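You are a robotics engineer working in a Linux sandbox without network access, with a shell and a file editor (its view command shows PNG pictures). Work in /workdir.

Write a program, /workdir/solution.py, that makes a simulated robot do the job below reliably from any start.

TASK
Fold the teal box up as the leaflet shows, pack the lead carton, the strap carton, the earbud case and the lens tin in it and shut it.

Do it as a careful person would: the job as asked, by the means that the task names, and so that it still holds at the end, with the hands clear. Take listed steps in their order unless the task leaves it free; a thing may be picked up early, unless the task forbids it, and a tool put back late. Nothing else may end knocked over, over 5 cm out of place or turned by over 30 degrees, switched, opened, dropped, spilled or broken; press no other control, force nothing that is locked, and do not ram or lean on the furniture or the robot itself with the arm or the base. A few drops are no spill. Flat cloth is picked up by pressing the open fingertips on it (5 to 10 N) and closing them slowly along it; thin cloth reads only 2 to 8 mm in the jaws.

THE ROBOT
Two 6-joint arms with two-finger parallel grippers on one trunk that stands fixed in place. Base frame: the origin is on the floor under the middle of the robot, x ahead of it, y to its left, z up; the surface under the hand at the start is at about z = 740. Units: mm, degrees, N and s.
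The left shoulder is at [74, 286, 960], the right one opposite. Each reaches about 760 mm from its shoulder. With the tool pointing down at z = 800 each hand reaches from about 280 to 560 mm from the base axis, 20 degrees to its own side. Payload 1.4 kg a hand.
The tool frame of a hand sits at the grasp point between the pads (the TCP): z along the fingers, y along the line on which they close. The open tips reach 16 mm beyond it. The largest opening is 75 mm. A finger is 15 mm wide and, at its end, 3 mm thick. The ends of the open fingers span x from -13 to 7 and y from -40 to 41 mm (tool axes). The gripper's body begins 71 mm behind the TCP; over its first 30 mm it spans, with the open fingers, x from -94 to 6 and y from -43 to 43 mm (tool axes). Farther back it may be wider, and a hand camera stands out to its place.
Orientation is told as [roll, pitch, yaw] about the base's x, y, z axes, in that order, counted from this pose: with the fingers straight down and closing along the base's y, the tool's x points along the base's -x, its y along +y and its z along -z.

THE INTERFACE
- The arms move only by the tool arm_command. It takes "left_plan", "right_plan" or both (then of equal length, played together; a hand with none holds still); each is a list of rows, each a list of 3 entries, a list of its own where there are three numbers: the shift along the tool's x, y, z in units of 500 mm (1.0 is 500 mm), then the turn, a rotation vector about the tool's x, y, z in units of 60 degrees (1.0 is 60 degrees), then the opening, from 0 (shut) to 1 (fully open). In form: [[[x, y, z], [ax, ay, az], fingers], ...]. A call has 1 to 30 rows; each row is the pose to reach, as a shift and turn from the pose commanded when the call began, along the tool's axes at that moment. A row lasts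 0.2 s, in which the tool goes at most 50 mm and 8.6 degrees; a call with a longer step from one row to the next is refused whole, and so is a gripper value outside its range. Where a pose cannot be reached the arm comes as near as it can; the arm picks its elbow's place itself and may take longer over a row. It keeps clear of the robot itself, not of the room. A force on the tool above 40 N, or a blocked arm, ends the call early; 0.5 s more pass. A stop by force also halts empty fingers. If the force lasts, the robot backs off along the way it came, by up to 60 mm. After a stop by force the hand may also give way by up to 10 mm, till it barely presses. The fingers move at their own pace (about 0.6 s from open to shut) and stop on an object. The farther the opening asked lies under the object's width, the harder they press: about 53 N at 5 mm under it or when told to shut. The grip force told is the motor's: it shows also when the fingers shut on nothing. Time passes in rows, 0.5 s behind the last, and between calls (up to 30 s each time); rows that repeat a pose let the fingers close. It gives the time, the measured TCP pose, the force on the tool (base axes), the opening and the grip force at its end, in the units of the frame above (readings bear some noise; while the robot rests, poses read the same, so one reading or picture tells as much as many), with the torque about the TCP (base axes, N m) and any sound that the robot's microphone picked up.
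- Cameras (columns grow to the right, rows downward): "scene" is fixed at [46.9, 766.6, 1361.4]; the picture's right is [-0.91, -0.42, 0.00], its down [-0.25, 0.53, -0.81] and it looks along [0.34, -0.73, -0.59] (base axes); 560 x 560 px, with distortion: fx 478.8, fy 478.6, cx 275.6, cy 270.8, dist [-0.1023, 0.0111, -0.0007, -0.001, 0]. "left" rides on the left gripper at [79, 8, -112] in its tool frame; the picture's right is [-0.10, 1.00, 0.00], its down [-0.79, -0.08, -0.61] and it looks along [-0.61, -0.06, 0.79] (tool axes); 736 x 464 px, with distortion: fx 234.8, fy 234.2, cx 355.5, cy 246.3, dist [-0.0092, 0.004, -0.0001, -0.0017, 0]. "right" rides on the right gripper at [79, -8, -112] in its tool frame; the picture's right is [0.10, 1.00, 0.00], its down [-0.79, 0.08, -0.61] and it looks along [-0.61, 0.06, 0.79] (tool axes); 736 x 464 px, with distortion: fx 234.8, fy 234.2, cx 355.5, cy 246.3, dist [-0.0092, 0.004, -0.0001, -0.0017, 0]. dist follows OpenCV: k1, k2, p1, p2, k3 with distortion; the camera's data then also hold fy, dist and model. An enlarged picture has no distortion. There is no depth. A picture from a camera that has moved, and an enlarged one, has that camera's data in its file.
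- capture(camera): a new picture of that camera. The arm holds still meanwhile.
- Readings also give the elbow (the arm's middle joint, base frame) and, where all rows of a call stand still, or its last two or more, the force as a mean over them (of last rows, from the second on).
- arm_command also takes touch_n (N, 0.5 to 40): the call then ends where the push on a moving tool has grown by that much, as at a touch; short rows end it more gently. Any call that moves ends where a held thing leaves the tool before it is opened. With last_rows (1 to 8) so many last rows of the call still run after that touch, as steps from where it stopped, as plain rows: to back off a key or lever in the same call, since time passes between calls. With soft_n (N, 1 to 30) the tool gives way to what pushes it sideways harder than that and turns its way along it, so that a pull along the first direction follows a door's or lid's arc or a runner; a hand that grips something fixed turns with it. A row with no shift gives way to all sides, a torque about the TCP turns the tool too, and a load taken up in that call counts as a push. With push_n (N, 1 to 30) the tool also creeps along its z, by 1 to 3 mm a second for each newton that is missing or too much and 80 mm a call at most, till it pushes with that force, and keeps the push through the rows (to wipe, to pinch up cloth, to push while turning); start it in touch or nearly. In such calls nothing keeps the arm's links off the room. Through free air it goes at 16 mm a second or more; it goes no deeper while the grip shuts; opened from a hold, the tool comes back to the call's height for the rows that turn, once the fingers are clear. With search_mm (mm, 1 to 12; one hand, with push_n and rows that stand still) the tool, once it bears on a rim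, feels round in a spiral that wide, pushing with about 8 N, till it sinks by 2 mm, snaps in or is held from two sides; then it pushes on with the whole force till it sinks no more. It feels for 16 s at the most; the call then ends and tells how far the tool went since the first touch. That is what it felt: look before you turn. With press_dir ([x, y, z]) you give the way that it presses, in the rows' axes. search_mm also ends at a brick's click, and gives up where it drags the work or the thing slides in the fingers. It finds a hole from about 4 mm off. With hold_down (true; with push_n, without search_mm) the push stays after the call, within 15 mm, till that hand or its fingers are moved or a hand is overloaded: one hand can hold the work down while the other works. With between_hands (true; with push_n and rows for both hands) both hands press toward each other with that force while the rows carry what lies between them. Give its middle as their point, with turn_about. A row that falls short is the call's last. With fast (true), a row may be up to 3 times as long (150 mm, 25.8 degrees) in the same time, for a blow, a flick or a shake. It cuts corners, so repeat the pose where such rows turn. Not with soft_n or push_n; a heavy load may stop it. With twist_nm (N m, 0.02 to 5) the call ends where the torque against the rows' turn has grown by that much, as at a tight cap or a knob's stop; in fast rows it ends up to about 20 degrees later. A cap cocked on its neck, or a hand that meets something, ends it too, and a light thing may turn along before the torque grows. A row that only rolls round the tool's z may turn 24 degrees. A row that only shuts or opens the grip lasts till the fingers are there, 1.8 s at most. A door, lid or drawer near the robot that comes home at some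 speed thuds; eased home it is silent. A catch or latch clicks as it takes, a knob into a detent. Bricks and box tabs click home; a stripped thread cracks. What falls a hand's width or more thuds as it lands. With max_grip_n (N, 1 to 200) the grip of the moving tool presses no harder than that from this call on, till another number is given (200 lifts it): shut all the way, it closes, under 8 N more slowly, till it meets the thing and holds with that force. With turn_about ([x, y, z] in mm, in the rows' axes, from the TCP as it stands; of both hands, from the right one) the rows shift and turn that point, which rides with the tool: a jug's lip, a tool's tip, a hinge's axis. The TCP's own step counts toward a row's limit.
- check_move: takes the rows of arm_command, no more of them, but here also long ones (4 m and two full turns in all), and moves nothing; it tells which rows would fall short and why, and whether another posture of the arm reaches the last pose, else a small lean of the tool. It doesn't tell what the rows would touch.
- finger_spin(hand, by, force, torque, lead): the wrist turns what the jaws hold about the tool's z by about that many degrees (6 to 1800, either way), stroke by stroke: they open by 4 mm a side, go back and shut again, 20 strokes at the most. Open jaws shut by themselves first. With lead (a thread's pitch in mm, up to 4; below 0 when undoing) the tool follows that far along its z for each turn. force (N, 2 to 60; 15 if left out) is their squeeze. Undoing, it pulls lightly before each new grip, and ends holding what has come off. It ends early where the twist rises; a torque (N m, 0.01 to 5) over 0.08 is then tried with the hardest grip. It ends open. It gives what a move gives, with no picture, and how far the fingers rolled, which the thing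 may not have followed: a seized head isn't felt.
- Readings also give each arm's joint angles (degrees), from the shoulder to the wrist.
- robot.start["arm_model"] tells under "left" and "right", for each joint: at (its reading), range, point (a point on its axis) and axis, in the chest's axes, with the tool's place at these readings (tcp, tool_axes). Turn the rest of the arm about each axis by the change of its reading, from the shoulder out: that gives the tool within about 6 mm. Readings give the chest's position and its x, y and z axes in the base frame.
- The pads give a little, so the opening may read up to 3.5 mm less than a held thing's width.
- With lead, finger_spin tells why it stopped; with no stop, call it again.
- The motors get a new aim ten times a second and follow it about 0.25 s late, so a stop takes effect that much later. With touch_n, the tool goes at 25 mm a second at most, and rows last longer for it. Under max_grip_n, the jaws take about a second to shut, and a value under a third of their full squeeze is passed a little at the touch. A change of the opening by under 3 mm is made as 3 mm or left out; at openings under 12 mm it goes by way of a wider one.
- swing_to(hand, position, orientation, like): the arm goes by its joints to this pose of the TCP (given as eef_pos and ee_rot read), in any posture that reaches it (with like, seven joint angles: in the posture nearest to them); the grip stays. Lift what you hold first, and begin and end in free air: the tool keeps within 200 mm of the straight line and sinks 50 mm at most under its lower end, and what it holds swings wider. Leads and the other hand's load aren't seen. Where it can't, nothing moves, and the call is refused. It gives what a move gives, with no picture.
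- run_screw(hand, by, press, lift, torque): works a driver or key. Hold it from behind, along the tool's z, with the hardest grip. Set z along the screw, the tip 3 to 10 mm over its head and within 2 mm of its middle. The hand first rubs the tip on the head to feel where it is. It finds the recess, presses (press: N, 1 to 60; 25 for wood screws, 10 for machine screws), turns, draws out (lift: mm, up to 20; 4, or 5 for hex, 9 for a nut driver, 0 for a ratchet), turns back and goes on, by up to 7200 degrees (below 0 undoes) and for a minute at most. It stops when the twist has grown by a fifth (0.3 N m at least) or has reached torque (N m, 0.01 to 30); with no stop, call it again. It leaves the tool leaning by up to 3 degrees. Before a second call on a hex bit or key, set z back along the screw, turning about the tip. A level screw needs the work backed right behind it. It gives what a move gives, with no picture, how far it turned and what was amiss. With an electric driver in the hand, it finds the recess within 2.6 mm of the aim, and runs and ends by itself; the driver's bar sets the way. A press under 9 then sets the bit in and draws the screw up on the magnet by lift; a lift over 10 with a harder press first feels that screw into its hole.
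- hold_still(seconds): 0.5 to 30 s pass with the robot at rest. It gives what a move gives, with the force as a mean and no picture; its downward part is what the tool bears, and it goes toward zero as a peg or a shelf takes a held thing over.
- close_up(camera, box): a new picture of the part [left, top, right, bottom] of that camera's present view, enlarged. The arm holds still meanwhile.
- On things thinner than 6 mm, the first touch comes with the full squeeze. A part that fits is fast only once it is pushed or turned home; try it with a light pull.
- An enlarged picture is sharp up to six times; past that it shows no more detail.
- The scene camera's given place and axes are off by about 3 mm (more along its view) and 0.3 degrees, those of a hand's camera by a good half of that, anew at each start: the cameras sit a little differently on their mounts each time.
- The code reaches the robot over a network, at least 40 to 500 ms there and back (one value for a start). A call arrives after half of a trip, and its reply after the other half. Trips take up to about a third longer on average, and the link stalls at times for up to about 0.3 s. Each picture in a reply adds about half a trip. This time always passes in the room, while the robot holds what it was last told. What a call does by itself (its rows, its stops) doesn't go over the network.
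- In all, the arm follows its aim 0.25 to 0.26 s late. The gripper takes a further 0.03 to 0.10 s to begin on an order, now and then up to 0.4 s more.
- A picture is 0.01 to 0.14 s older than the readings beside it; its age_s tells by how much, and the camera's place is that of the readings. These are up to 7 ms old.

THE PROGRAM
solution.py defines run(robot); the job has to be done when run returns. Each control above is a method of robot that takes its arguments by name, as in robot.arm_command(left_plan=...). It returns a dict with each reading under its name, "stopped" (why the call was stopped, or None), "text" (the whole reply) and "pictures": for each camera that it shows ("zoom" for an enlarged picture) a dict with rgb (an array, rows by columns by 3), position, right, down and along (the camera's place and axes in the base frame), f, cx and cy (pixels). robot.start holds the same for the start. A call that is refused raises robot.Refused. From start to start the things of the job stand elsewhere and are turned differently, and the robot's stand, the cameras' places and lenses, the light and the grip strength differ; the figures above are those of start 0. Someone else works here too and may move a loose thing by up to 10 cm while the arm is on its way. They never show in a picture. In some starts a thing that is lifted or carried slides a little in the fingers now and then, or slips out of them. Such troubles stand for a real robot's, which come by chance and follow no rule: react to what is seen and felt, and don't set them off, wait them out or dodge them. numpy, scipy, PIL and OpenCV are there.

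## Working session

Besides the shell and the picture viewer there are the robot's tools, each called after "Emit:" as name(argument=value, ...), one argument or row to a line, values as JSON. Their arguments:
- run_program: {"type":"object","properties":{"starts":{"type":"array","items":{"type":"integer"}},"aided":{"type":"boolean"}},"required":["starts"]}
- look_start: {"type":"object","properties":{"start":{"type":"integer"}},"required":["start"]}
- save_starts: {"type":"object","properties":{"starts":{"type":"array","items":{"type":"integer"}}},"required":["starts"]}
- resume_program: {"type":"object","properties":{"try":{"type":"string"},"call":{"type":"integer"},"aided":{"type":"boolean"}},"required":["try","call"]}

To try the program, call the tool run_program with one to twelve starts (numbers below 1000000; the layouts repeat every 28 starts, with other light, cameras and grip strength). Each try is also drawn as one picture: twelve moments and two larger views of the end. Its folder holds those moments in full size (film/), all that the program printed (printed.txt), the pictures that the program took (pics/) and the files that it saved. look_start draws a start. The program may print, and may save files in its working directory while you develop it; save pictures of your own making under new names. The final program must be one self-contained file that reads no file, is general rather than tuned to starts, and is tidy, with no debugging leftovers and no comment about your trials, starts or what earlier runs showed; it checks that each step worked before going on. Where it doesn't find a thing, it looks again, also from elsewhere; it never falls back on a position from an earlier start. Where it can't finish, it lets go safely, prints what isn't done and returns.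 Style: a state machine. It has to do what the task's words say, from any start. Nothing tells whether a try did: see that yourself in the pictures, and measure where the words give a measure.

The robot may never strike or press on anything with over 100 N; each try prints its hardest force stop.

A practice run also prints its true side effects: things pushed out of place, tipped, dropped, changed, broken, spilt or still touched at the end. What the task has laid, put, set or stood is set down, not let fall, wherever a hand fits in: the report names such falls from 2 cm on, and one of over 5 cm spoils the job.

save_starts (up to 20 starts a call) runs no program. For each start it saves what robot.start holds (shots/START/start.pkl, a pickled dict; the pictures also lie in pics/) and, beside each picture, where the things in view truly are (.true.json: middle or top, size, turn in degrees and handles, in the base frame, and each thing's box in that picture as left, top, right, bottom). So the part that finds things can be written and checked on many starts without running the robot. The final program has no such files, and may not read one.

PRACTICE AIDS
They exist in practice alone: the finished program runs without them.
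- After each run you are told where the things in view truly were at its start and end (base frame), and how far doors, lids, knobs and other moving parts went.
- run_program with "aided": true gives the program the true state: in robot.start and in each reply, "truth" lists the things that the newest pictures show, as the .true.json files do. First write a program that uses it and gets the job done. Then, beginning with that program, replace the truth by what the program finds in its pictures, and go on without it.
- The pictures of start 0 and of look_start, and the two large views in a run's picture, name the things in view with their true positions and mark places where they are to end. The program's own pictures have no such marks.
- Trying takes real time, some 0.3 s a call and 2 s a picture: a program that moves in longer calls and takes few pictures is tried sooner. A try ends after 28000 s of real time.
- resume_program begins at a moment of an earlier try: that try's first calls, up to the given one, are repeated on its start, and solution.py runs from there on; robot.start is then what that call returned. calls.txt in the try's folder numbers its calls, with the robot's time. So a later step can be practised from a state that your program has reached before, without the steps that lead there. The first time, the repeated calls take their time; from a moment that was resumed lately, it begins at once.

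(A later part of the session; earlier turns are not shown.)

```bash
cd /workdir; cat src/a_geom.py src/c_sight.py
```

```text
import re
from collections import Counter, namedtuple
from functools import cache
from itertools import product

import cv2
import numpy as np
from scipy.ndimage import map_coordinates
from scipy.optimize import least_squares
from scipy.spatial.transform import Rotation

TABLE_Z = 740.0
U, V, W = np.eye(3)
ZERO = np.zeros(3)
TOOL_DOWN = np.diag([-1.0, 1.0, -1.0])
HANDS = ("left", "right")


class Trouble(Exception):
    """A step cannot be done or did not work."""


# ---------------------------------------------------------------- geometry

def vec(*values):
    return np.array(values, float)


def unit(a):
    return a / np.linalg.norm(a)


def sin(deg):
    return np.sin(np.radians(deg))


def cos(deg):
    return np.cos(np.radians(deg))


def wrap(deg, period=360.0):
    return (deg + period / 2) % period - period / 2


def from_rotvec(deg):
    return cv2.Rodrigues(np.radians(np.asarray(deg, float)))[0]


def to_rotvec(R):
    return np.degrees(Rotation.from_matrix(R).as_rotvec())


def turn(axis, deg):
    return from_rotvec(unit(np.asarray(axis, float)) * deg)


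def heading(direction):
    return np.degrees(np.arctan2(direction[1], direction[0]))


def tool(yaw, pitch=0.0, roll=0.0):
    """Tool axes for the angles in which the robot reads its orientation."""
    return turn(W, yaw) @ turn(V, pitch) @ turn(U, roll) @ TOOL_DOWN


class Frame:
    """A rigid placement: local coordinates to outer ones."""

    def __init__(self, R=np.eye(3), t=ZERO):
        self.R, self.t = np.array(R, float), np.array(t, float)

    def __call__(self, points):
        return np.asarray(points, float) @ self.R.T + self.t

    def __matmul__(self, other):
        return Frame(self.R @ other.R, self(other.t))

    def inverse(self):
        return Frame(self.R.T, -self.R.T @ self.t)

    @staticmethod
    def about(point, R):
        return Frame(R, point - R @ point)

    @staticmethod
    def on_table(x, y, yaw):
        return Frame(turn(W, yaw), (x, y, TABLE_Z))

    @property
    def yaw(self):
        return heading(self.R[:, 0])

    def laid_flat(self):
        return Frame.on_table(*self.t[:2], self.yaw)


WORLD = Frame()


def apart(a, b):
    """Distance and angle between two frames."""
    return np.linalg.norm(b.t - a.t), np.linalg.norm(to_rotvec(b.R @ a.R.T))


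def between(a, b, share):
    return Frame(from_rotvec(share * to_rotvec(b.R @ a.R.T)) @ a.R, a.t + share * (b.t - a.t))


# ----------------------------------------------------------------- pictures

class Picture:
    """A picture with its camera."""

    def __init__(self, data):
        self.rgb = data["rgb"]
        self.height, self.width = self.rgb.shape[:2]
        self.camera = Frame(np.array([data["right"], data["down"], data["along"]]).T, data["position"])
        self.focal = vec(data["f"], data.get("fy", data["f"]))
        self.centre = vec(data["cx"], data["cy"])
        self.dist = np.array(data.get("dist", np.zeros(5)), float)
        smooth = cv2.GaussianBlur(self.rgb.astype(np.float32), (0, 0), 0.6)
        self.teal = (smooth[..., 1:].mean(-1) - smooth[..., 0]) / (smooth.mean(-1) + 12)
        grey = (np.abs(self.teal - 0.04) < 0.19) & (smooth.mean(-1) < 95)
        self.veil = cv2.morphologyEx(grey.astype(np.float32), cv2.MORPH_OPEN, np.ones((5, 5)))     # the grippers

    def project(self, points):
        local = (np.asarray(points, float) - self.camera.t) @ self.camera.R
        depth = np.maximum(local[..., 2], 1.0)
        x, y = local[..., 0] / depth, local[..., 1] / depth
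        k1, k2, p1, p2, k3 = self.dist
        r2 = x * x + y * y
        k = 1 + k1 * r2 + k2 * r2 ** 2 + k3 * r2 ** 3
        bent = np.stack([x * k + 2 * p1 * x * y + p2 * (r2 + 2 * x * x),
                         y * k + p1 * (r2 + 2 * y * y) + 2 * p2 * x * y], -1)
        return np.where((r2 < 4)[..., None], bent * self.focal + self.centre, -1e4)

    def rays(self, pixels):
        K = np.array([[self.focal[0], 0, self.centre[0]], [0, self.focal[1], self.centre[1]], [0, 0, 1]])
        flat = cv2.undistortPoints(np.asarray(pixels, float).reshape(-1, 1, 2), K, self.dist)[:, 0]
        return np.c_[flat, np.ones(len(flat))] @ self.camera.R.T

    def holds(self, pixels, border=3):
        x, y = pixels[..., 0], pixels[..., 1]
        return (x > border) & (x < self.width - border) & (y > border) & (y < self.height - border)

    def tints(self):
        """Masks of the colours that matter, judged against the wood of the table."""
        r, g, b = np.log(cv2.GaussianBlur(self.rgb.astype(np.float32), (0, 0), 0.8) + 2).transpose(2, 0, 1)
        wood = (np.abs(r - g - 0.32) < 0.22) & (np.abs(b - g + 0.45) < 0.25) & (g > 3.8)
        red, blue, level = (c - np.median(c[wood] if wood.any() else c) for c in (r - g, b - g, g))
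        grey = (blue > 0.16) & (np.abs(red + 0.26) < 0.18)
        return {"yellow": (blue < -0.35) & (np.abs(red + 0.05) < 0.25) & (level > -1.2),
                "pink": (blue > 0.2) & (red > -0.04) & (level > -1.2), "pale": grey & (level > -0.4),
                "robot": (blue > 0.1) & (red > -0.5) & (level <= -0.4), "wood": wood}

    def from_above(self, plane, reach):
        """A function that maps a mask of the picture on a plane, with a cell for each millimetre."""
        x, y = np.meshgrid(np.arange(-reach[0], reach[0]), np.arange(-reach[1], reach[1]))
        pixels = np.float32(self.project(plane(np.stack([x, y, 0 * x], -1))))
        return lambda mask, outside=0: cv2.remap(np.float32(mask), pixels, None, cv2.INTER_LINEAR, borderValue=outside) > 0.5

    @staticmethod
    def sample(image, pixels):
        return map_coordinates(image, [pixels[..., 1], pixels[..., 0]], order=1, mode="nearest")


def climb(merit, start, steps):
    """A summit of the merit near the start, and its height; the steps are halved three times."""
    best, height = np.array(start, float), merit(*start)
    for scale in (1, 0.5, 0.25, 0.125):
        risen = True
        while risen:
            risen = False
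            for step in np.r_[np.diag(steps), -np.diag(steps)] * scale:
                found = merit(*(best + step))
                if found > height:
                    best, height, risen = best + step, found, True
    return best, height


def hull_of(points):
    return cv2.convexHull(np.float32(points)[:, :2].copy())[:, 0]


def depth_in(points, point):
    """How far a point lies within the hull of the points, seen from above; below 0 outside of it."""
    return cv2.pointPolygonTest(hull_of(points), (float(point[0]), float(point[1])), True)


def filled(shape, *polygons):
    canvas = np.zeros(shape, np.uint8)
    for polygon in polygons:
        cv2.fillPoly(canvas, [np.round(np.clip(polygon, -2000, 2000) * 8).astype(np.int32)], 1, shift=3)
    return canvas > 0


# ------------------------------------------------------------------ the box
# Box frame: u across the blank, v towards the lid, w up from the table; origin under the
# middle of the bottom. Panels are given as they lie in the flat blank.

CARD = 2.7


class Panel:
    def __init__(self, parent, hinge, outward, outline, creases, holes=()):
        self.parent, self.outward = parent, outward
        self.hinge = vec(*hinge, CARD / 2)
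        self.axis = np.cross(outward, W)
        self.outline = np.array(outline, float)
        self.length = ((self.outline - hinge) @ outward[:2]).max()
        rim = np.array(self.rim_of(self.outline, creases, 1)
                       + [point for hole in holes for point in self.rim_of(np.array(hole), (), -1)])
        self.rim, self.normals, self.on_crease = rim[:, :3], rim[:, 3:6], rim[:, 6] > 0
        self.corner = self.outline.min(0) - 2
        self.mask = np.zeros(((self.outline.max(0) - self.corner + 2) * 2).astype(int)[::-1], np.uint8)
        cv2.fillPoly(self.mask, [np.round((np.array(line) - self.corner) * 2).astype(np.int32)
                                 for line in (outline, *holes)], 1)

    @staticmethod
    def rim_of(line, creases, side):
        ends = np.roll(line, -1, 0)
        side = side * np.sign((line[:, 0] * ends[:, 1] - line[:, 1] * ends[:, 0]).sum())
        rim = []
        for index, (a, b) in enumerate(zip(line, ends)):
            size = np.linalg.norm(b - a)
            along = (b - a) / size
            rim += [(*(a + along * s), CARD / 2, side * along[1], -side * along[0], 0, index in creases)
                    for s in np.arange(2.5, size - 2.5, 4.0)]
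        return rim

    def covers(self, points):
        cell = np.round((points[..., :2] - self.corner) * 2).astype(int)
        return self.mask[np.clip(cell[..., 1], 0, self.mask.shape[0] - 1),
                         np.clip(cell[..., 0], 0, self.mask.shape[1] - 1)] > 0


def blank_panels():
    def both(half):
        return half + [(-u, v) for u, v in half[::-1]]

    slots = [[(s * 34.7, -73.5), (s * 71.3, -73.5), (s * 71.3, -69), (s * 34.7, -69)] for s in (-1, 1)]
    panels = {
        "bottom": Panel(None, (0, 0), V, both([(96.6, -76.7), (96.6, 76.6)]), (0, 1, 2, 3), slots),
        "front": Panel("bottom", (0, -76.7), -V, both([(97, -76.7), (97, -129.7)]), (1, 3)),
        "top": Panel("front", (0, -129.7), -V, both([(93.2, -129.7), (93.2, -136.3)]), (1, 3)),
        "inner": Panel("top", (0, -136.3), -V, both([(93, -136.3), (90.3, -187.5), (70, -187.5), (68, -190.5),
                                                    (37, -190.5), (35.5, -187.5)]), (11,)),
        "back": Panel("bottom", (0, 76.6), V, both([(96, 76.6), (96, 129.7)]), (1, 3)),
        "lid": Panel("back", (0, 129.7), V, both([(92.3, 129.7), (92.3, 272.6)]), (0, 1, 2, 3)),
        "flap": Panel("lid", (0, 272.6), V, both([(86.5, 272.6), (75, 314.5)]), (3,)),
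    }
    wing = [(92.3, 135), (98, 136.5), (108.5, 141), (118.5, 151), (127.5, 165), (136.3, 183), (136.3, 245.7),
            (92.3, 263)]
    ear = [(98.7, 73.3), (146.7, 73.3), (146.7, 114), (136.8, 132.6), (98.7, 132.6)]
    for s, side in ((-1, "left"), (1, "right")):
        panels[f"{side} side"] = Panel("bottom", (s * 96.6, 0), s * U, [
            (s * 96.6, -73.3), (s * 148.5, -73.3), (s * 148.5, 73.3), (s * 96.6, 73.3)], (0, 2, 3))
        panels[f"{side} wing"] = Panel("lid", (s * 92.3, 210), s * U, [(s * u, v) for u, v in wing], (7,))
        for e, end in ((-1, "front"), (1, "back")):
            panels[f"{side} {end} ear"] = Panel(f"{side} side", (s * 122, e * 73.3), e * V,
                                                [(s * u, e * v) for u, v in ear], (0,))
    return panels


PANELS = blank_panels()
HINGES = [name for name in PANELS if name != "bottom"]
LOCKED = {"front": 90, "top": 83, "inner": 97, "left side": 90, "right side": 90, "left front ear": 90, "right front ear": 90}
UPRIGHT = 74.0          # a front wall that stands so steeply by itself is held by its tabs
RIM_PANEL = np.concatenate([[k] * len(p.rim) for k, p in enumerate(PANELS.values())])
RIM_CREASE = np.concatenate([p.on_crease for p in PANELS.values()])


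def panel_frames(pose, angles):
    """For each panel, where its points in the flat blank have got to."""
    frames = {"bottom": pose}
    for name in HINGES:
        panel = PANELS[name]
        frames[name] = frames[panel.parent] @ Frame.about(panel.hinge, turn(panel.axis, angles[name]))
    return frames


def card_in_the_way(frames, eye, points):
    """Per panel and point: where the ray from the eye meets the panel, 1 being the point itself."""
    hits = np.full((len(PANELS), len(points)), np.inf)
    for k, (name, panel) in enumerate(PANELS.items()):
        back = frames[name].inverse()
        start = back(eye)
        ray = back(points) - start
        share = (CARD / 2 - start[2]) / np.where(np.abs(ray[:, 2]) < 1e-6, 1e-6, ray[:, 2])
        met = (share > 0) & (share < 50)
        met[met] = panel.covers(start + share[met, None] * ray[met])
        hits[k, met] = share[met]
    return hits


Rim = namedtuple("Rim", "points pixels across panel")


def visible_rim(picture, frames):
    """The points of the card's rim at which the picture should change from teal to something else."""
    eye = picture.camera.t
    points, normals, faces = [], [], []
    for name, panel in PANELS.items():
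        frame = frames[name]
        face = frame.R[:, 2] * np.sign((eye - frame(panel.hinge)) @ frame.R[:, 2])
        points.append(frame(panel.rim) + face * CARD / 2)
        normals.append(panel.normals @ frame.R.T)
        faces.append(np.tile(face, (len(panel.rim), 1)))
    points, normals, faces = map(np.concatenate, (points, normals, faces))
    sight = eye - points
    distance = np.linalg.norm(sight, axis=1)
    sight /= distance[:, None]
    pixels = picture.project(points)
    tangent = picture.project(points + np.cross(faces, normals)) - pixels
    across = tangent[:, ::-1] * (1, -1) / (np.linalg.norm(tangent, axis=1)[:, None] + 1e-9)
    stretch = ((picture.project(points + normals) - pixels) * across).sum(1)
    across *= np.sign(stretch)[:, None]
    scale = picture.focal[0] / distance
    facing, cut = (faces * sight).sum(1), (normals * sight).sum(1)
    beyond = points + normals * np.clip(1.6 / (np.abs(stretch) + 1e-6), 1.2, 12)[:, None] - faces * CARD / 2
    hits = card_in_the_way(frames, eye, np.r_[points - normals - faces * CARD / 2, beyond])
    hits[RIM_PANEL, np.arange(len(points))] = np.inf
    hidden, behind = hits.min(0).reshape(2, -1)
    shows_cut = ~RIM_CREASE & (cut * CARD * scale > 1.2) & (behind > 1.01)
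    seen = picture.holds(pixels) & (hidden > 0.995)
    own = seen & (facing > np.where(RIM_CREASE, 0.01, 0.1)) & (np.isinf(behind) | shows_cut)
    other = seen & shows_cut & np.isfinite(behind) & (cut * CARD * scale > 2.5)
    far_side = points[other] - faces[other] * CARD
    return Rim(np.r_[points[own], far_side], np.r_[pixels[own], picture.project(far_side)],
               np.r_[across[own], -across[other]], np.r_[RIM_PANEL[own], RIM_PANEL[other]])


def find_edges(picture, rim, reach):
    """For each rim point, the offset in pixels to the nearest place where the teal ends, or nan."""
    offsets = np.arange(-reach - 3, reach + 4.01, 0.5)
    pixels = rim.pixels[:, None] + rim.across[:, None] * offsets[:, None]
    profile = picture.sample(picture.teal, pixels)
    drop = profile[:, 4:-8] - profile[:, 8:-4]
    before, at, after = drop[:, :-2], drop[:, 1:-1], drop[:, 2:]
    veiled = picture.sample(picture.veil, pixels[:, 13:-1]) > 0.5
    edge = (at >= before) & (at > after) & (at > 0.15) & (profile[:, 3:-11] > 0.25) & ~veiled
    places = offsets[7:-7]
    nearest = np.where(edge, np.abs(places), np.inf).argmin(1)
    pick = np.arange(len(nearest)), nearest
    curve = np.minimum(before[pick] - 2 * at[pick] + after[pick], -1e-6)
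    return np.where(edge[pick], places[nearest] + 0.25 * (before[pick] - after[pick]) / curve, np.nan)


def unveiled(picture, rim):
    """Which rim points are not behind the robot."""
    inside, outside = rim.pixels - 2 * rim.across, rim.pixels + 3 * rim.across
    return (np.abs(picture.sample(picture.teal, inside) - 0.07) > 0.2) & (picture.sample(picture.veil, outside) < 0.5)


def moved_by(name):
    """Which panels turn with a hinge."""
    def below(panel):
        return panel is not None and (panel == name or below(PANELS[panel].parent))
    return np.array([below(panel) for panel in PANELS])


MOVED_BY = {name: moved_by(name) for name in HINGES}
ROUGH = (25, 25, 6, 2, 2, 8)            # doubts about the box's pose, in mm and degrees
ON_TABLE = (15, 15, 2, 0.7, 0.7, 6)


class Fit(namedtuple("Fit", "pose angles matched share")):
    """The box as a picture shows it, with the number and the share of rim points that bear it out."""

    @property
    def good(self):
        return self.matched >= 40 and self.share >= 0.5


def fit_box(picture, guess, doubt, pose, angles, loose, ignore, reaches):
    """Fit the box's pose, within some doubt of a guess, and the loose hinges' angles to the edges in a picture."""
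    angles, first = dict(angles), dict(angles)
    ignored = np.any([MOVED_BY[name] for name in ignore] + [np.zeros(len(PANELS), bool)], 0)
    for reach in reaches:
        for _ in range(2):
            frames = panel_frames(pose, angles)
            rim = visible_rim(picture, frames)
            rim = Rim(*(part[~ignored[rim.panel]] for part in rim))
            offsets = find_edges(picture, rim, reach)
            found = ~np.isnan(offsets)
            if found.sum() < 12:
                return Fit(pose, angles, 0, 0.0)
            points, pixels, across, panel = (part[found] for part in rim)
            offsets, middle = offsets[found], points.mean(0)
            motions = [np.tile(axis, (len(points), 1)) for axis in np.eye(3)]
            motions += [np.cross(axis, points - middle) * np.radians(1) for axis in np.eye(3)]
            for name in loose:
                frame, own = frames[name], PANELS[name]
                motions.append(np.cross(frame.R @ own.axis, points - frame(own.hinge))
                               * np.radians(1) * MOVED_BY[name][panel, None])
            J = np.array([((picture.project(points + 0.1 * m) - pixels) * across).sum(1) * 10 for m in motions]).T
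            prior = (reach / np.r_[doubt, np.full(len(loose), 4.0)]) ** 2
            gone = np.r_[middle - guess(pose.inverse()(middle)), to_rotvec(pose.R @ guess.R.T),
                         [angles[name] - first[name] for name in loose]]
            step = np.zeros(len(prior))
            for _ in range(3):
                weight = 1 / (1 + ((offsets - J @ step) / (reach / 4)) ** 2)
                step = np.linalg.solve(J.T @ (J * weight[:, None]) + np.diag(prior),
                                       J.T @ (weight * offsets) - prior * gone)
            pose = Frame(t=step[:3]) @ Frame.about(middle, from_rotvec(step[3:6])) @ pose
            for name, change in zip(loose, step[6:]):
                angles[name] += change
    matched = int((np.abs(offsets) < 1.2).sum())
    return Fit(pose, angles, matched, matched / max(matched, unveiled(picture, rim).sum(), 1))


def spot_checks(picture):
    """Points on rays through a coarse grid of pixels, and how much it counts that card lies on each."""
    pixels = np.stack(np.meshgrid(np.arange(4, picture.width, 8), np.arange(4, picture.height, 8)), -1).reshape(-1, 2)
    weights = np.where(picture.sample(picture.teal, pixels) > 0.25, 0.5, -0.25 * (1 - picture.sample(picture.veil, pixels)))
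    return picture.camera.t + picture.rays(pixels) * 100, weights


def agreement(picture, spots, pose, angles, reach):
    """Points of the card's rim and area that the picture confirms, less those that it refutes."""
    frames = panel_frames(pose, angles)
    rim = visible_rim(picture, frames)
    closeness = np.nan_to_num(1 - (find_edges(picture, rim, reach) / (reach + 1)) ** 2)
    covered = np.isfinite(card_in_the_way(frames, picture.camera.t, spots[0])).any(0)
    return closeness.sum() - 0.5 * ((closeness == 0) & unveiled(picture, rim)).sum() + spots[1] @ covered


def springy(angles):
    """The hinges of panels that neither lie on the table nor are held by the locked front wall."""
    def raised(name):
        return name != "bottom" and (abs(angles[name]) > 5 or raised(PANELS[name].parent))

    return [name for name in HINGES if raised(name) and not (angles["front"] > UPRIGHT and name in LOCKED)]


def measure_box(picture, guess, angles, ranges, doubt=ON_TABLE):
    """Like fit_box, for hinges of which no more is known than a range of angles."""
    loose = [name for name in springy(angles) if name not in ranges]
    pose = fit_box(picture, guess, doubt, guess, angles, [], ranges, (24, 16)).pose
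    pose, angles, *_ = fit_box(picture, guess, doubt, pose, angles, loose, ranges, (12, 8, 5, 3))
    expected, spots = dict(angles), spot_checks(picture)

    def best(names, step, reach):
        def merit(values):
            trial = dict(zip(names, values))
            return (agreement(picture, spots, pose, {**angles, **trial}, reach)
                    - 0.03 * sum(abs(trial[name] - expected[name]) for name in names))
        return zip(names, max(product(*(np.arange(ranges[n][0], ranges[n][1] + 1, step) for n in names)), key=merit))

    for first, second in zip(ranges, list(ranges)[1:]):
        if MOVED_BY[first][list(PANELS).index(second)] and min(np.ptp(ranges[first]), np.ptp(ranges[second])) > 25:
            angles.update(best((first, second), 5.0, 6))
            angles = fit_box(picture, guess, doubt, pose, angles, [first, second], [], (6, 4)).angles
    for name in ranges:
        angles.update(best((name,), 2.0, 3))
    return fit_box(picture, guess, doubt, pose, angles, loose + list(ranges), [], (4, 3, 2))


def card_outlines(angles):
    return [frame(np.insert(PANELS[name].outline, 2, CARD / 2, 1)) for name, frame in panel_frames(WORLD, angles).items()]


def find_box(picture, angles, ranges, yaws):
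    """The pose on the table in which the box best covers the largest patch of teal, and how well it does."""
    teal = cv2.morphologyEx(np.uint8(picture.teal > 0.25), cv2.MORPH_OPEN, np.ones((3, 3)))
    count, labels, stats, _ = cv2.connectedComponentsWithStats(cv2.dilate(teal, np.ones((5, 5))))
    if count < 2:
        return None, 0.0
    teal = ((labels == 1 + stats[1:, 4].argmax()) & (teal > 0))[::2, ::2]
    loose = [name for name in ("front", "back", "lid") if name in ranges]
    limits = np.reshape([ranges[name] for name in loose], (-1, 2)).T
    breaks = np.cumsum([len(panel.outline) for panel in PANELS.values()])[:-1]

    @cache
    def corners(*values):
        return np.concatenate(card_outlines({**angles, **dict(zip(loose, np.clip(values, *limits)))}))

    def likeness(x, y, yaw, *values):
        shown = filled(teal.shape, *np.split(picture.project(Frame.on_table(x, y, yaw)(corners(*values))) / 2, breaks))
        return (shown & teal).sum() / (shown | teal).sum()

    def summit(yaw, values):
        middle = (corners(*values).min(0) + corners(*values).max(0)) / 2
        x, y, _ = picture.camera.t + ray * (TABLE_Z + middle[2] - picture.camera.t[2]) / ray[2] - turn(W, yaw) @ middle
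        return climb(likeness, (x, y, yaw, *values), [12, 12, 8] + [12] * len(loose))

    ray = picture.rays(np.argwhere(teal).mean(0)[::-1] * 2)[0]
    guesses = {tuple(angles[name] for name in loose), *map(tuple, limits)}
    place, merit = max((summit(*start) for start in product(yaws, guesses)), key=lambda top: top[1])
    return Frame.on_table(*place[:3]), merit


# --------------------------------------------------------------- the things

class Thing:
    """A thing to pack; its x runs along its longer side."""

    def __init__(self, length, width, height, rounding, tint):
        self.length, self.width, self.height, self.tint = length, width, height, tint
        self.round = rounding * 2 == width
        self.outline = np.array([(np.sign(cos(corner + 45)) * (length / 2 - rounding) + rounding * cos(corner + arc),
                                  np.sign(sin(corner + 45)) * (width / 2 - rounding) + rounding * sin(corner + arc), 0)
                                 for corner in (0, 90, 180, 270) for arc in (0, 22, 45, 68, 90)])
        closed = np.r_[self.outline, self.outline[:1]]
        run = np.r_[0, np.cumsum(np.linalg.norm(np.diff(closed, axis=0), axis=1))]
        self.rim = np.array([np.interp(np.linspace(0, run[-1], 60, endpoint=False), run, part) for part in closed.T]).T
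        self.normals = np.array([unit(np.cross(along, W)) for along in np.roll(self.rim, -1, 0) - np.roll(self.rim, 1, 0)])


THINGS = {"lead carton": Thing(66, 46, 20, 0, "yellow"), "strap carton": Thing(70, 36, 17, 0, "pink"),
          "earbud case": Thing(58, 38, 21, 11, "pale"), "lens tin": Thing(46, 46, 18, 23, "pale")}
Sighting = namedtuple("Sighting", "pose likeness")


def sightings(picture, thing, floor, reach):
    """Where the picture shows something like the thing, on the floor given and within reach of its origin."""
    view = picture.from_above(floor @ Frame(t=W * thing.height), reach)
    tints = picture.tints()
    own, hidden = view(tints[thing.tint]), view(tints["robot"], outside=1) & ~view(tints[thing.tint])
    own = cv2.morphologyEx(own.astype(np.uint8), cv2.MORPH_CLOSE, np.ones((5, 5)))
    count, labels, stats, middles = cv2.connectedComponentsWithStats(cv2.morphologyEx(own, cv2.MORPH_OPEN, np.ones((9, 9))))
    eye, found = floor.inverse()(picture.camera.t), []
    for label in range(1, count):
        place, size, area = stats[label, :2], stats[label, 2:4], stats[label, 4]
        if not 0.3 < area / (thing.length * thing.width) < 3.5 or place.min() == 0 or (place + size - 2 * vec(*reach)).max() == 0:
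            continue
        corner = np.maximum(middles[label].astype(int) - 75, 0)
        window = np.s_[corner[1]:corner[1] + 150, corner[0]:corner[0] + 150]
        blob = (cv2.dilate((labels[window] == label).astype(np.uint8), np.ones((7, 7))) & own[window]) > 0
        other, shift = (own[window] == 0) & ~hidden[window], vec(*reach) - corner

        def likeness(x, y, yaw):
            top = (thing.outline @ turn(W, yaw).T)[:, :2] + (x, y)
            foot = top + (eye[:2] - top) * thing.height / eye[2]
            face = filled(blob.shape, top + shift)
            whole = filled(blob.shape, hull_of(np.r_[top, foot] + shift))
            shown = face if thing.tint == "pale" else whole
            return (whole & blob).sum() / (blob.sum() + (shown & other).sum() + 0.25 * (shown & hidden[window]).sum())

        first = middles[label] - reach
        (x, y, yaw), merit = max((climb(likeness, (*first, yaw), (6, 6, 10)) for yaw in (0, 60, 120)), key=lambda top: top[1])
        found.append(Sighting(floor @ Frame(turn(W, yaw), (x, y, 0)), merit))
    return found


def outlined(picture, thing, guess):
    """The pose near the guess at which edges frame the thing, or None; glare does not disturb that."""
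    shades = np.log(cv2.GaussianBlur(picture.rgb.astype(np.float32), (0, 0), 0.7) + 8)
    facing = thing.normals @ guess.inverse()(picture.camera.t) > 40
    points, normals = np.r_[thing.rim + W * thing.height, thing.rim[facing]], np.r_[thing.normals, thing.normals[facing]]
    weights = np.where(points[:, 2] > 0, 2, 1)

    def framed(shifts, yaw, band):
        sides = (guess((points + side * normals) @ turn(W, yaw).T + shifts[:, None]) for side in (-band, band))
        inside, outside = (cv2.remap(shades, np.float32(picture.project(side)), None, cv2.INTER_LINEAR) for side in sides)
        return np.average(np.minimum(np.linalg.norm(inside - outside, axis=2) / 0.3, 1), 1, weights)

    shifts, yaws = vec(*product(range(-22, 23, 2), range(-22, 23, 2), [0])), np.arange(-12, 13, 4)
    row, column = np.unravel_index(np.argmax([framed(shifts, yaw, 2) for yaw in yaws]), (len(yaws), len(shifts)))
    (x, y, yaw), merit = climb(lambda x, y, yaw: framed(vec((x, y, 0)), yaw, 1.5)[0], (*shifts[column, :2], yaws[row]), (2, 2, 4))
    pose = guess @ Frame(turn(W, 0 if thing.round else yaw), (x, y, 0))
    tinted = picture.sample(np.float32(picture.tints()[thing.tint]), picture.project(pose(thing.rim * 0.8 + W * thing.height)))
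    note("sight", merit * 100, tinted.mean() * 100, x, y, yaw)
    return pose if merit > 0.6 and tinted.mean() > 0.3 else None
```

```bash
cd /workdir; cat src/d_bench.py src/h_job.py src/g_shut.py
```

```text
# ---------------------------------------------------------------- the bench

KEPT = 0.585            # share of a fold that a crease keeps
SETTING = 6.0           # seconds that it takes to set
CLEAR = 120.0           # height at which the fingertips pass over the walls
GRIND = 0.45            # friction of the card on the table

# Joint angles at which a hand's camera sees the middle of the table, each time from another side.
POSTURES = {
    "left": ((50, 20, 105, 15, 115, 100), (35, 35, 60, 65, 85, 75), (-10, 10, 105, 60, 50, 35),
             (-15, 5, 105, 55, 70, -10), (45, 5, 130, 50, 125, -75)),
    "right": ((55, 25, 95, 30, 115, 20), (10, 5, 125, 15, 60, -15), (10, 20, 100, 30, 55, -40),
              (5, 25, 95, 40, 50, -20), (-5, 20, 125, 70, 40, 35)),
}


def leaning(camera_side, lean=0.0):
    """Fingers down, the camera on the given side, and the hand leaning to that side."""
    return tool(heading(camera_side) - 180, -lean)


def finger(tip, R, side, gap, push=ZERO):
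    """The way point that puts the fingertip on the given side of the hand at tip."""
    half = R[:, 1] * np.sign(R[:, 1] @ side) * gap / 2
    return At(tip - half, R, gap, push, half)


def drawn_back(at, length):
    return at._replace(tip=at.tip - at.R[:, 2] * length)


class Bench:
    """The arms, and what is known of the table, the box and the things."""

    def __init__(self, robot):
        self.arms = Arms(robot)
        self.left, self.right = self.arms.left, self.arms.right
        self.scene = Picture(robot.start["pictures"]["scene"])
        self.edge = None            # x of the table's near edge
        self.box = Frame(t=W * TABLE_Z)
        self.angles = dict.fromkeys(HINGES, 0.0)
        self.back_set = False
        self.pinches = 0            # holds on the front wall since it was last pressed home
        self.things = {}
        self.packed = set()

    def panel(self, name, **angles):
        """Where a panel is in the box's frame, with these hinges at other angles."""
        return panel_frames(WORLD, {**self.angles, **angles})[name]

    def in_box(self, at):
        """A way point of the base frame, in the box's frame."""
        return at._replace(tip=self.box.inverse()(at.tip), R=self.box.R.T @ at.R)

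    def tip(self, arm):
        return arm.aim_in(self.box).t

    def own_side(self, arm):
        return V * np.sign(self.box.R[1, 1]) * (1 if arm is self.left else -1)

    def choose(self, arm, plan, options):
        """The first option for which the arm reaches all of the plan's way points."""
        for option in options:
            if arm.reaches(self.box, plan(option)):
                return option
        raise Trouble(f"the {arm.name} hand cannot reach the place")

    # ---- moving

    def move(self, arm, *way, **options):
        self.arms.move(self.box, {arm: way}, **options)

    def wait(self, seconds=SETTING):
        self.arms.call("hold_still", seconds=seconds)

    def drawn_in(self, arm, at):
        """The way point, moved towards the shoulder or away from it as far as the arm needs."""
        home = unit((self.box.inverse()(arm.chain.points[0]) - at.tip) * (1, 1, 0))
        shift = self.choose(arm, lambda shift: [at._replace(tip=at.tip + home * shift)],
                            (0, 15, -15, 30, -30, 45, -45, 60, 80, 100))
        return at._replace(tip=at.tip + home * shift)

    def rise(self, arm, height=CLEAR):
        now = arm.aim_in(self.box)
        if now.t[2] < height - 10:
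            self.move(arm, At(push=ZERO), self.drawn_in(arm, At(now.t + W * (height - now.t[2]), now.R)), speed=25)

    def travel(self, arm, at, height=CLEAR):
        """Up, over and down to a way point."""
        self.rise(arm, height)
        above = at._replace(tip=at.tip + W * max(height - at.tip[2], 0))
        self.arms.swing(self.box, {arm: self.drawn_in(arm, above)})
        self.move(arm, at)

    def park(self, *arms):
        """Take the arms up and away, the higher hand first."""
        for arm in sorted(arms, key=lambda arm: -self.tip(arm)[2]):
            if np.abs(arm.aim - PARKED).max() > 1:
                self.rise(arm)
                self.arms.play({arm: arm.by_joints(PARKED, arm.gap)})
            if arm.astray:
                self.arms.anchor(arm)

    def let_all_go(self):
        """Open both hands where they are, draw them back and park them."""
        for arm in (self.right, self.left):
            arm.start_over()
            now = arm.aim_in(self.box)
            if arm.opening > 25 and arm.squeeze > 10:
                self.attempt(self.move, arm, At(now.t * (1, 1, 0) + W * 8), speed=8)
            if arm.opening > 0.5:
                self.attempt(self.move, arm, *[At(gap=min(OPEN, arm.opening + 22))] * 4, max_grip_n=200)
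            now = arm.aim_in(self.box)
            if now.t[2] < 260:
                self.attempt(self.move, arm, drawn_back(At(now.t + W * 8, now.R), 50), speed=12)
                self.attempt(self.rise, arm, 230)
            self.attempt(self.arms.play, {arm: arm.by_joints(PARKED, arm.gap)})
            self.attempt(self.arms.anchor, arm)

    def attempt(self, action, *arguments, **options):
        try:
            action(*arguments, **options)
        except Trouble:
            self.left.start_over()
            self.right.start_over()

    # ---- looking

    def overview(self, middle, reach):
        """An enlarged picture of the scene camera that takes in a part of the table."""
        self.park(self.left, self.right)
        corners = self.scene.project(middle + vec(*reach) * list(product((-1, 1), (-1, 1), (0, 1))))
        low, high = np.maximum(corners.min(0), 0), np.minimum(corners.max(0), self.scene.width)
        half = (high - low).max() / 2
        centre = np.clip((low + high) / 2, half, self.scene.width - half)
        return self.arms.picture("scene", [*(centre - half), *(centre + half)])

    def view_from(self, arm, x, y):
        """A picture of that hand, from high over a place on the table."""
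        at = At(vec(x, y, TABLE_Z + 245), leaning(arm.chain.points[0] - vec(x, y, 0), 15), OPEN)
        self.travel(arm, self.drawn_in(arm, self.in_box(at)))
        return self.arms.picture(arm.name)

    def locate(self, ranges={}):
        """Find the box afresh, the hinges given being anywhere in their ranges; the hands' cameras stand in for the scene's."""
        self.park(self.left, self.right)
        self.scene = self.arms.picture("scene")
        yaws = range(0, 360, 45) if self.edge is None else self.box.yaw + vec(0, -35, 35)
        for arm, place in ((None, None), (self.left, (340, 160)), (self.right, (340, -90))):
            picture = self.view_from(arm, *place) if arm else self.scene
            self.park(self.left, self.right)
            pose, merit = find_box(picture, self.angles, ranges, yaws)
            if merit > 0.4:
                fit = measure_box(picture if arm else self.overview(pose(V * 50), (170, 240, 60)), pose, self.angles, ranges)
                if fit.share > 0.5:
                    self.box = fit.pose.laid_flat()
                    return fit
        raise Trouble("the box is not to be seen")

    def look(self, arm, ranges={}):
        """Find the box, and the angles of the hinges given, in a picture of that hand."""
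        fit = measure_box(self.arms.picture(arm.name), self.box.laid_flat(), self.angles, ranges)
        if not fit.good:
            raise Trouble(f"the {arm.name} hand does not see the box as expected")
        self.box = fit.pose
        self.angles.update({name: fit.angles[name] for name in ranges})

    def examine(self, ranges, views):
        """Find the box, and measure its hinges from one of the views; failing that, the first measure has to do."""
        fit = self.locate(ranges)
        for at, arm in [(at, arm) for at in views for arm in (self.right, self.left) if arm.reaches(self.box, [at])][:2]:
            self.travel(arm, at, 150)
            close = measure_box(self.arms.picture(arm.name), self.box, self.angles, ranges)
            self.park(arm)
            if close.good:
                fit = close
                break
        self.angles = {**fit.angles, **(LOCKED if fit.angles["front"] > UPRIGHT else {})}

    def calibrate(self):
        """Find how far the joints and the scene camera are off, from pictures of the flat blank."""
        before, views = self.locate().pose, []
        for k, arm in enumerate((self.left, self.right)):
            for posture in POSTURES[arm.name]:
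                self.arms.play({arm: arm.by_joints(vec(*posture), 0.0)})
                fit = measure_box(self.arms.picture(arm.name), self.box, self.angles, {}, ROUGH)
                if fit.matched > 100 and fit.share > 0.7:
                    views.append((k, arm.chain, arm.joints - arm.chain.offsets, arm.tip_in(fit.pose) @ Frame(t=-W * TIP)))
            self.park(arm)
        seen = self.locate().pose
        if apart(before, seen)[0] > 4 or min(sum(view[0] == k for view in views) for k in (0, 1)) < 3:
            raise Trouble("the pictures of the blank do not agree")

        def box_at(shift):
            return Frame.on_table(*(vec(*seen.t[:2], seen.yaw) + shift))

        def misses(values):
            parts = [values / np.r_[[2.0] * 12, 8, 8, 1]]
            for k, chain, joints, tcp in views:
                reckoned, sighted = chain.forward(joints + values[6 * k:6 * k + 6])[0], box_at(values[12:]) @ tcp
                parts += [reckoned.t - sighted.t, 4 * to_rotvec(reckoned.R @ sighted.R.T)]
            return np.concatenate(parts)

        best = least_squares(misses, np.zeros(15), loss="soft_l1")
        note("calibrated", len(views), best.x, np.sqrt(np.mean(best.fun[15:] ** 2)))
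        self.left.chain.offsets, self.right.chain.offsets = best.x[:6], best.x[6:12]
        self.arms.scene_correction = box_at(best.x[12:]) @ seen.inverse() @ self.arms.scene_correction

    # ---- holding and shifting the box

    @staticmethod
    def check_grip(arm, thickness=CARD):
        if not -2.0 < arm.opening - thickness < 3.5 or arm.opening < 1:
            raise Trouble(f"the {arm.name} hand has not got the card between its pads")

    def bear_down(self, arm, at, force):
        """Press with that force where the hand stands; the readings correct the first guess."""
        self.move(arm, *[at._replace(push=-W * push) for push in (0, 0, 1, 2, 3.5, force * 0.8)], speed=3)
        force = force * 0.8 + np.clip(force - arm.force[2], -8, 8)
        self.move(arm, At(push=-W * force, lever=at.lever))
        return force

    def press_on(self, arm, at, force):
        """Come down on the card along the fingers, and press; returns the force told."""
        self.travel(arm, drawn_back(at, 90), 100)
        self.look(arm)
        self.move(arm, at._replace(tip=at.tip + W * 12))
        return self.bear_down(arm, at, force)

    def hold(self, arm, spot, force, leans=(22, 27, 32, 16, 10)):
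        """Hold the box down at a spot with the shut fingers; returns the force told."""
        def way(lean):
            at = At(spot + W * (CARD + 6 * sin(lean)), leaning(self.own_side(arm), lean), 0.0)
            return at, drawn_back(at, 90)

        return self.press_on(arm, way(self.choose(arm, way, leans))[0], force)

    def against(self, arm, way, holder, force, **options):
        """Lead one hand along the way while the holder takes up its push."""
        counter = [At(push=-W * force - 0.5 * at.push * (1, 1, 0)) for at in way]
        self.arms.move(self.box, {arm: way, holder: counter}, **options)

    def slide(self, goal):
        """Slide the flat blank to a place, with the fingertips on its bottom; it does not turn that way."""
        arm, follows = self.left, 0.7       # the share of the hand's way that the card goes along
        for _ in range(5):
            start, distance = self.box.t, np.linalg.norm(goal - self.box.t)
            if distance < 18:
                return
            shift = self.box.R.T @ unit(goal - start) * min(distance / follows, 130)
            home = unit(self.box.inverse()(arm.chain.points[0]) * (1, 1, 0))

            def way(option):
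                nearer, lean, bearing = option
                on = At(V * 25 + home * nearer + W * (CARD + 6 * sin(lean)), leaning(turn(W, bearing) @ home, lean), 0.0)
                return [on._replace(tip=on.tip + step) for step in (ZERO, shift, W * 80, shift + W * 80)]

            on, end = way(self.choose(arm, way, product((0, 40), (15, 25, 5, 33), (0, 30, -30))))[:2]
            down = self.press_on(arm, on, 10)
            self.move(arm, At(push=unit(shift) * GRIND * 10 - W * down), At(end.tip), At(push=-W * down), At(push=ZERO), speed=12)
            self.locate()
            follows = np.clip(np.linalg.norm(self.box.t - start) / np.linalg.norm(shift), 0.5, 1)
        raise Trouble("the blank does not slide to its place")

    def on_the_way(self, at, goal):
        """Way points for a hand that holds the box and brings it to a pose."""
        count = int(max(vec(*apart(self.box, goal)) / (40, 12))) + 1
        steps = [self.box.inverse() @ between(self.box, goal, share) for share in np.arange(1, count + 1) / count]
        return [At(step(at.tip), step.R @ at.R, push=ZERO) for step in steps]

    def carry(self, arm, goal):
        """Bring the box to a pose over the table, by what the hand has in its grip."""
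        held = arm.aim_in(self.box)
        self.move(arm, *self.on_the_way(At(held.t, held.R), goal), speed=12, spin=4)
        self.box = goal
        self.arms.settle(arm)


# -------------------------------------------------------- the state machine

def look_round(bench):
    """Find the box and the table's near edge."""
    bench.calibrate()
    bench.locate()
    table = bench.scene.from_above(Frame.on_table(500, 150, 0), (400, 350))
    covered = table(bench.scene.tints()["wood"] | (bench.scene.teal > 0.25)).mean(0)
    bench.edge = 100 + np.argmax(covered > 0.35)
    note("edge", bench.edge)


def pointing_at(spot, leans, distance):
    """Views of a spot on the box, the best first."""
    return [drawn_back(At(spot, leaning(side, lean), 0.0), distance) for side in (NEAR, V, -NEAR, -V) for lean in leans]


def from_above(name):
    spot = PANELS[name].hinge
    return pointing_at(vec(np.sign(spot[0]) * 85, spot[1], 30), (5, 0, 15, 25, -10), 130)


AT_FRONT = pointing_at(vec(24, -70, 30), (38, 30, 22), 150)
AT_LID = pointing_at(vec(24, -10, 30), (38, 30, 22), 165)
AT_BOX = pointing_at(vec(10, -40, 30), (30, 22), 200)

# What a state does, how its work is told to be done, the hinges to measure after it and from where,
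# and the states that it builds on.
State = namedtuple("State", "action done ranges views needs", defaults=({}, (), ()))
LID = {"front": (44, 94), "back": (10, 70), "lid": (-4, 20)}
TRAY = ["lock the front wall", "raise the back wall"]


def beyond(name, angle):
    return lambda bench: bench.angles[name] > angle


def side_state(name):
    return State(lambda bench: fold_side(bench, name), beyond(name, STANDS),
                 {name: (0, 120), **dict.fromkeys(ears_of(name), (-80, 15))}, from_above(name))


def ear_state(name):
    return State(lambda bench: fold_ear(bench, name), beyond(name, STANDS - 4), {name: (-80, 120)}, from_above(name))


def wing_state(name):
    return State(lambda bench: fold_wing(bench, name), beyond(name, STANDS), {**LID, name: (-10, 110)}, AT_LID, TRAY)


STATES = {
    "find the box": State(look_round, lambda bench: bench.edge is not None),
    "turn the box round": State(turn_round, lambda bench: not turning(bench), {"right side": (0, 100)}, from_above("right side")),
    "fold the near side wall": side_state("left side"),
    "fold the far side wall": side_state("right side"),
    "turn the near back ear in": ear_state("left back ear"),
    "turn the far back ear in": ear_state("right back ear"),
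    "turn the near front ear in": ear_state("left front ear"),
    "turn the far front ear in": ear_state("right front ear"),
    "fold the front wall": State(raise_front, beyond("front", 27), {"front": (0, 70), "inner": (-10, 70)}, AT_FRONT),
    "lock the front wall": State(lock_front, lambda bench: bench.angles["front"] > UPRIGHT and bench.arms.clicks >= 2,
                                 {"front": (20, 94), "inner": (0, 140)}, AT_FRONT),
    "crease the back wall": State(crease_back, beyond("back", 20), {**LID, "back": (0, 60)}, AT_LID, TRAY[:1]),
    "raise the back wall": State(raise_back, lambda bench: bench.back_set and bench.angles["back"] > 25, LID, AT_LID,
                                 [TRAY[0], "crease the back wall"]),
    "fold the near wing": wing_state("left wing"),
    "fold the far wing": wing_state("right wing"),
    "fold the flap": State(fold_flap, beyond("flap", 38), {**LID, "flap": (-10, 90)}, AT_LID, TRAY),
    "pack the things": State(pack, lambda bench: len(bench.packed) == len(THINGS), LID, AT_LID, TRAY[:1]),
    "shut the lid": State(shut, lambda bench: bench.angles["back"] + bench.angles["lid"] > 174,
                          {"back": (10, 92), "lid": (-10, 100), "flap": (10, 90), "left wing": (40, 104), "right wing": (40, 104)},
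                          AT_BOX, TRAY + ["fold the near wing", "fold the far wing", "fold the flap"]),
}
TRIES = 8


def following(bench, name):
    """The first state from this one on that is not done, or else one that it builds on and that has come undone."""
    def first_undone(names):
        return next((other for other in names if not STATES[other].done(bench)), None)

    name = first_undone(list(STATES)[list(STATES).index(name):])
    while name and first_undone(STATES[name].needs):
        name = first_undone(STATES[name].needs)
    return name


def carry_out(bench, name):
    """Go from state to state. Each ends with the hands clear and with a look at what it has done."""
    tries = Counter()
    while name and tries[name] < TRIES:
        tries[name] += 1
        try:
            try:
                STATES[name].action(bench)
                bench.park(bench.left, bench.right)
            except Trouble as trouble:
                print(f"Trouble in '{name}': {trouble}.")
                bench.let_all_go()
            bench.examine(STATES[name].ranges, STATES[name].views)
            name = following(bench, name)
        except Trouble as trouble:
            print(f"Trouble after '{name}': {trouble}.")
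            bench.let_all_go()
    if name:
        names = list(STATES)
        print("Not done: " + ", ".join(names[names.index(name):]) + ".")
    else:
        print("The box is folded, packed and shut.")


def run(robot):
    carry_out(Bench(robot), "find the box")


# ----------------------------------------------------------------- shutting

POKING = turn(U, 62) @ leaning(NEAR, 15)      # the right hand, pointing at the front wall from outside
OUTLOOK = At(vec(0, -135, 100), POKING, 0.0, ZERO)
READY = 66.0                                  # the lid's angle at which its flap is pushed in over the front wall
SPREAD = 72.0


def saddle(bench, lid, push, brace=0.0, off=2.0):
    """The way point for the open left hand, with one fingertip on the lid and one behind the back wall."""
    frame = bench.panel("lid", back=90, lid=lid)
    top = frame(V * (129.7 + 50))
    slope = np.degrees(np.arcsin((79 + off - top[1]) / SPREAD))
    at = finger(top, turn(U, slope - 90) @ leaning(NEAR, 30), -V, SPREAD, frame.R[:, 2] * push - V * brace)
    return at._replace(lever=at.lever * (push - brace) / (push + brace))


def on_flap(bench, lid, flap, push=0.0, off=0.0):
    """The way point for the right hand's shut fingertips on the outside of the flap."""
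    return At(bench.panel("flap", back=88, lid=lid, flap=flap)(vec(0, 272.6 + 28, -2 - off)), POKING, 0.0, V * push)


def stop_front(bench):
    """Set the right hand's fingertips against the front wall, to keep the box from sliding."""
    bench.move(bench.right, At(vec(0, -104, 34)))
    bench.arms.settle(bench.right)
    bench.move(bench.right, At(vec(0, -81, 32)), speed=4)


def swing_lid_over(bench):
    """The left hand brings the lid over the box; returns the lid's angle that it was told."""
    arm, stop = bench.left, bench.right
    go_behind_lid(bench, 66)
    bench.travel(stop, OUTLOOK)
    bench.look(stop)
    stop_front(bench)
    back, lid = bench.angles["back"], bench.angles["lid"]
    way, counter = [], []
    for b, l, distance, slope, push in ((0, 0, 66, 22, 0), (60, 14, 60, 25, 1.5), (75, 18, 55, 28, 2.5), (90, 25, 52, 32, 2.5)):
        b, l = max(b, back), max(l, lid)
        at = behind_lid(bench, b, l, distance, slope, push)
        way.append(at._replace(push=at.push - W * 0.2 * push))
        counter.append(At(push=V * push * sin(b + l)))
    bench.arms.move(bench.box, {arm: way, stop: counter}, speed=6)
    at = saddle(bench, max(25, lid), 2.5, off=16)
    bench.move(arm, *[finger(at.tip + at.lever, at.R, -V, SPREAD * share, at.push) for share in (0.25, 0.5, 0.75, 1)], speed=5)
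    stops = [(max(l, lid), *rest) for l, *rest in ((40, 2.5, 0, 12), (50, 2.2, 0, 7), (54, 1.8, 0.5, 2))]
    bench.arms.move(bench.box, {arm: [saddle(bench, *stop) for stop in stops],
                                stop: [At(push=V * push * cos(l)) for l, push, *_ in stops]}, speed=4)
    bench.angles.update(back=88, lid=READY - 6)
    return stops[-1][0]


def set_lid(bench, told):
    """Raise or lower the lid till its flap hangs just over the front wall; returns the angle told for that."""
    for _ in range(9):
        bench.look(bench.right, {"lid": (30, 86), "flap": (30, 76)})
        miss = READY - bench.angles["lid"]
        if abs(miss) < 4.5:
            return told
        told += np.clip(0.7 * miss, -5, 7)
        bench.move(bench.left, saddle(bench, told, 1.8, 0.5), speed=3)
        bench.angles["lid"] += 0.7 * miss
    raise Trouble("the lid does not come to the right height")


def tuck_flap(bench, told):
    """Push the flap in over the front wall while the lid comes down; returns whether it is inside."""
    arm, holder = bench.right, bench.left
    lid, flap = bench.angles["lid"], bench.angles["flap"]
    stops = ((lid, flap, 0), (lid + 0.5, 72, 1.5), (lid + 1, 88, 3), (max(lid + 1, 68), 104, 4.5), (73, 104, 4.5), (78, 102, 4.5))
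    bench.move(arm, At(vec(0, -112, 45), push=ZERO), At(vec(0, -112, 105)), on_flap(bench, lid, flap, off=10))
    bench.arms.settle(arm)
    bench.arms.move(bench.box, {
        holder: [saddle(bench, l + told - lid, 1.8 + 0.3 * max(l - 68, 0), 0.5 + 0.7 * push) for l, _, push in stops],
        arm: [on_flap(bench, *stop) for stop in stops]}, speed=3)
    bench.arms.move(bench.box, {holder: [saddle(bench, 80 + told - lid, 4, 1)],
                                arm: [At(bench.tip(arm) + vec(0, -30, 25), push=ZERO)]}, speed=6)
    bench.move(arm, OUTLOOK)
    bench.angles.update(lid=80, flap=80)
    bench.look(arm, {"lid": (66, 98), "flap": (30, 100)})
    return bench.angles["flap"] > 74


def shut(bench):
    """Shut the lid with its flap inside the front wall, and press it home."""
    arm = bench.left
    if bench.angles["back"] + bench.angles["lid"] > 160:
        bench.hold(arm, vec(0, -10, 48), 8)
        return bench.wait()
    stand_tray(bench)
    told = swing_lid_over(bench)
    for _ in range(4):
        told = set_lid(bench, told)
        if tuck_flap(bench, told):
            break
        stop_front(bench)
        bench.move(arm, saddle(bench, told, 1.8, 0.5), speed=3)
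        bench.angles.update(lid=READY, flap=58)
    else:
        raise Trouble("the flap does not go in")
    bench.move(arm, saddle(bench, 85 + told - READY, 8, 1), saddle(bench, 90 + told - READY, 14, 1), speed=4)
    bench.wait()
    bench.move(arm, At(push=ZERO), At(bench.tip(arm) + vec(0, 40, 50)))
    bench.rise(arm, 200)
    bench.angles.update(back=88, lid=93, flap=84)
    bench.wait(3)
```

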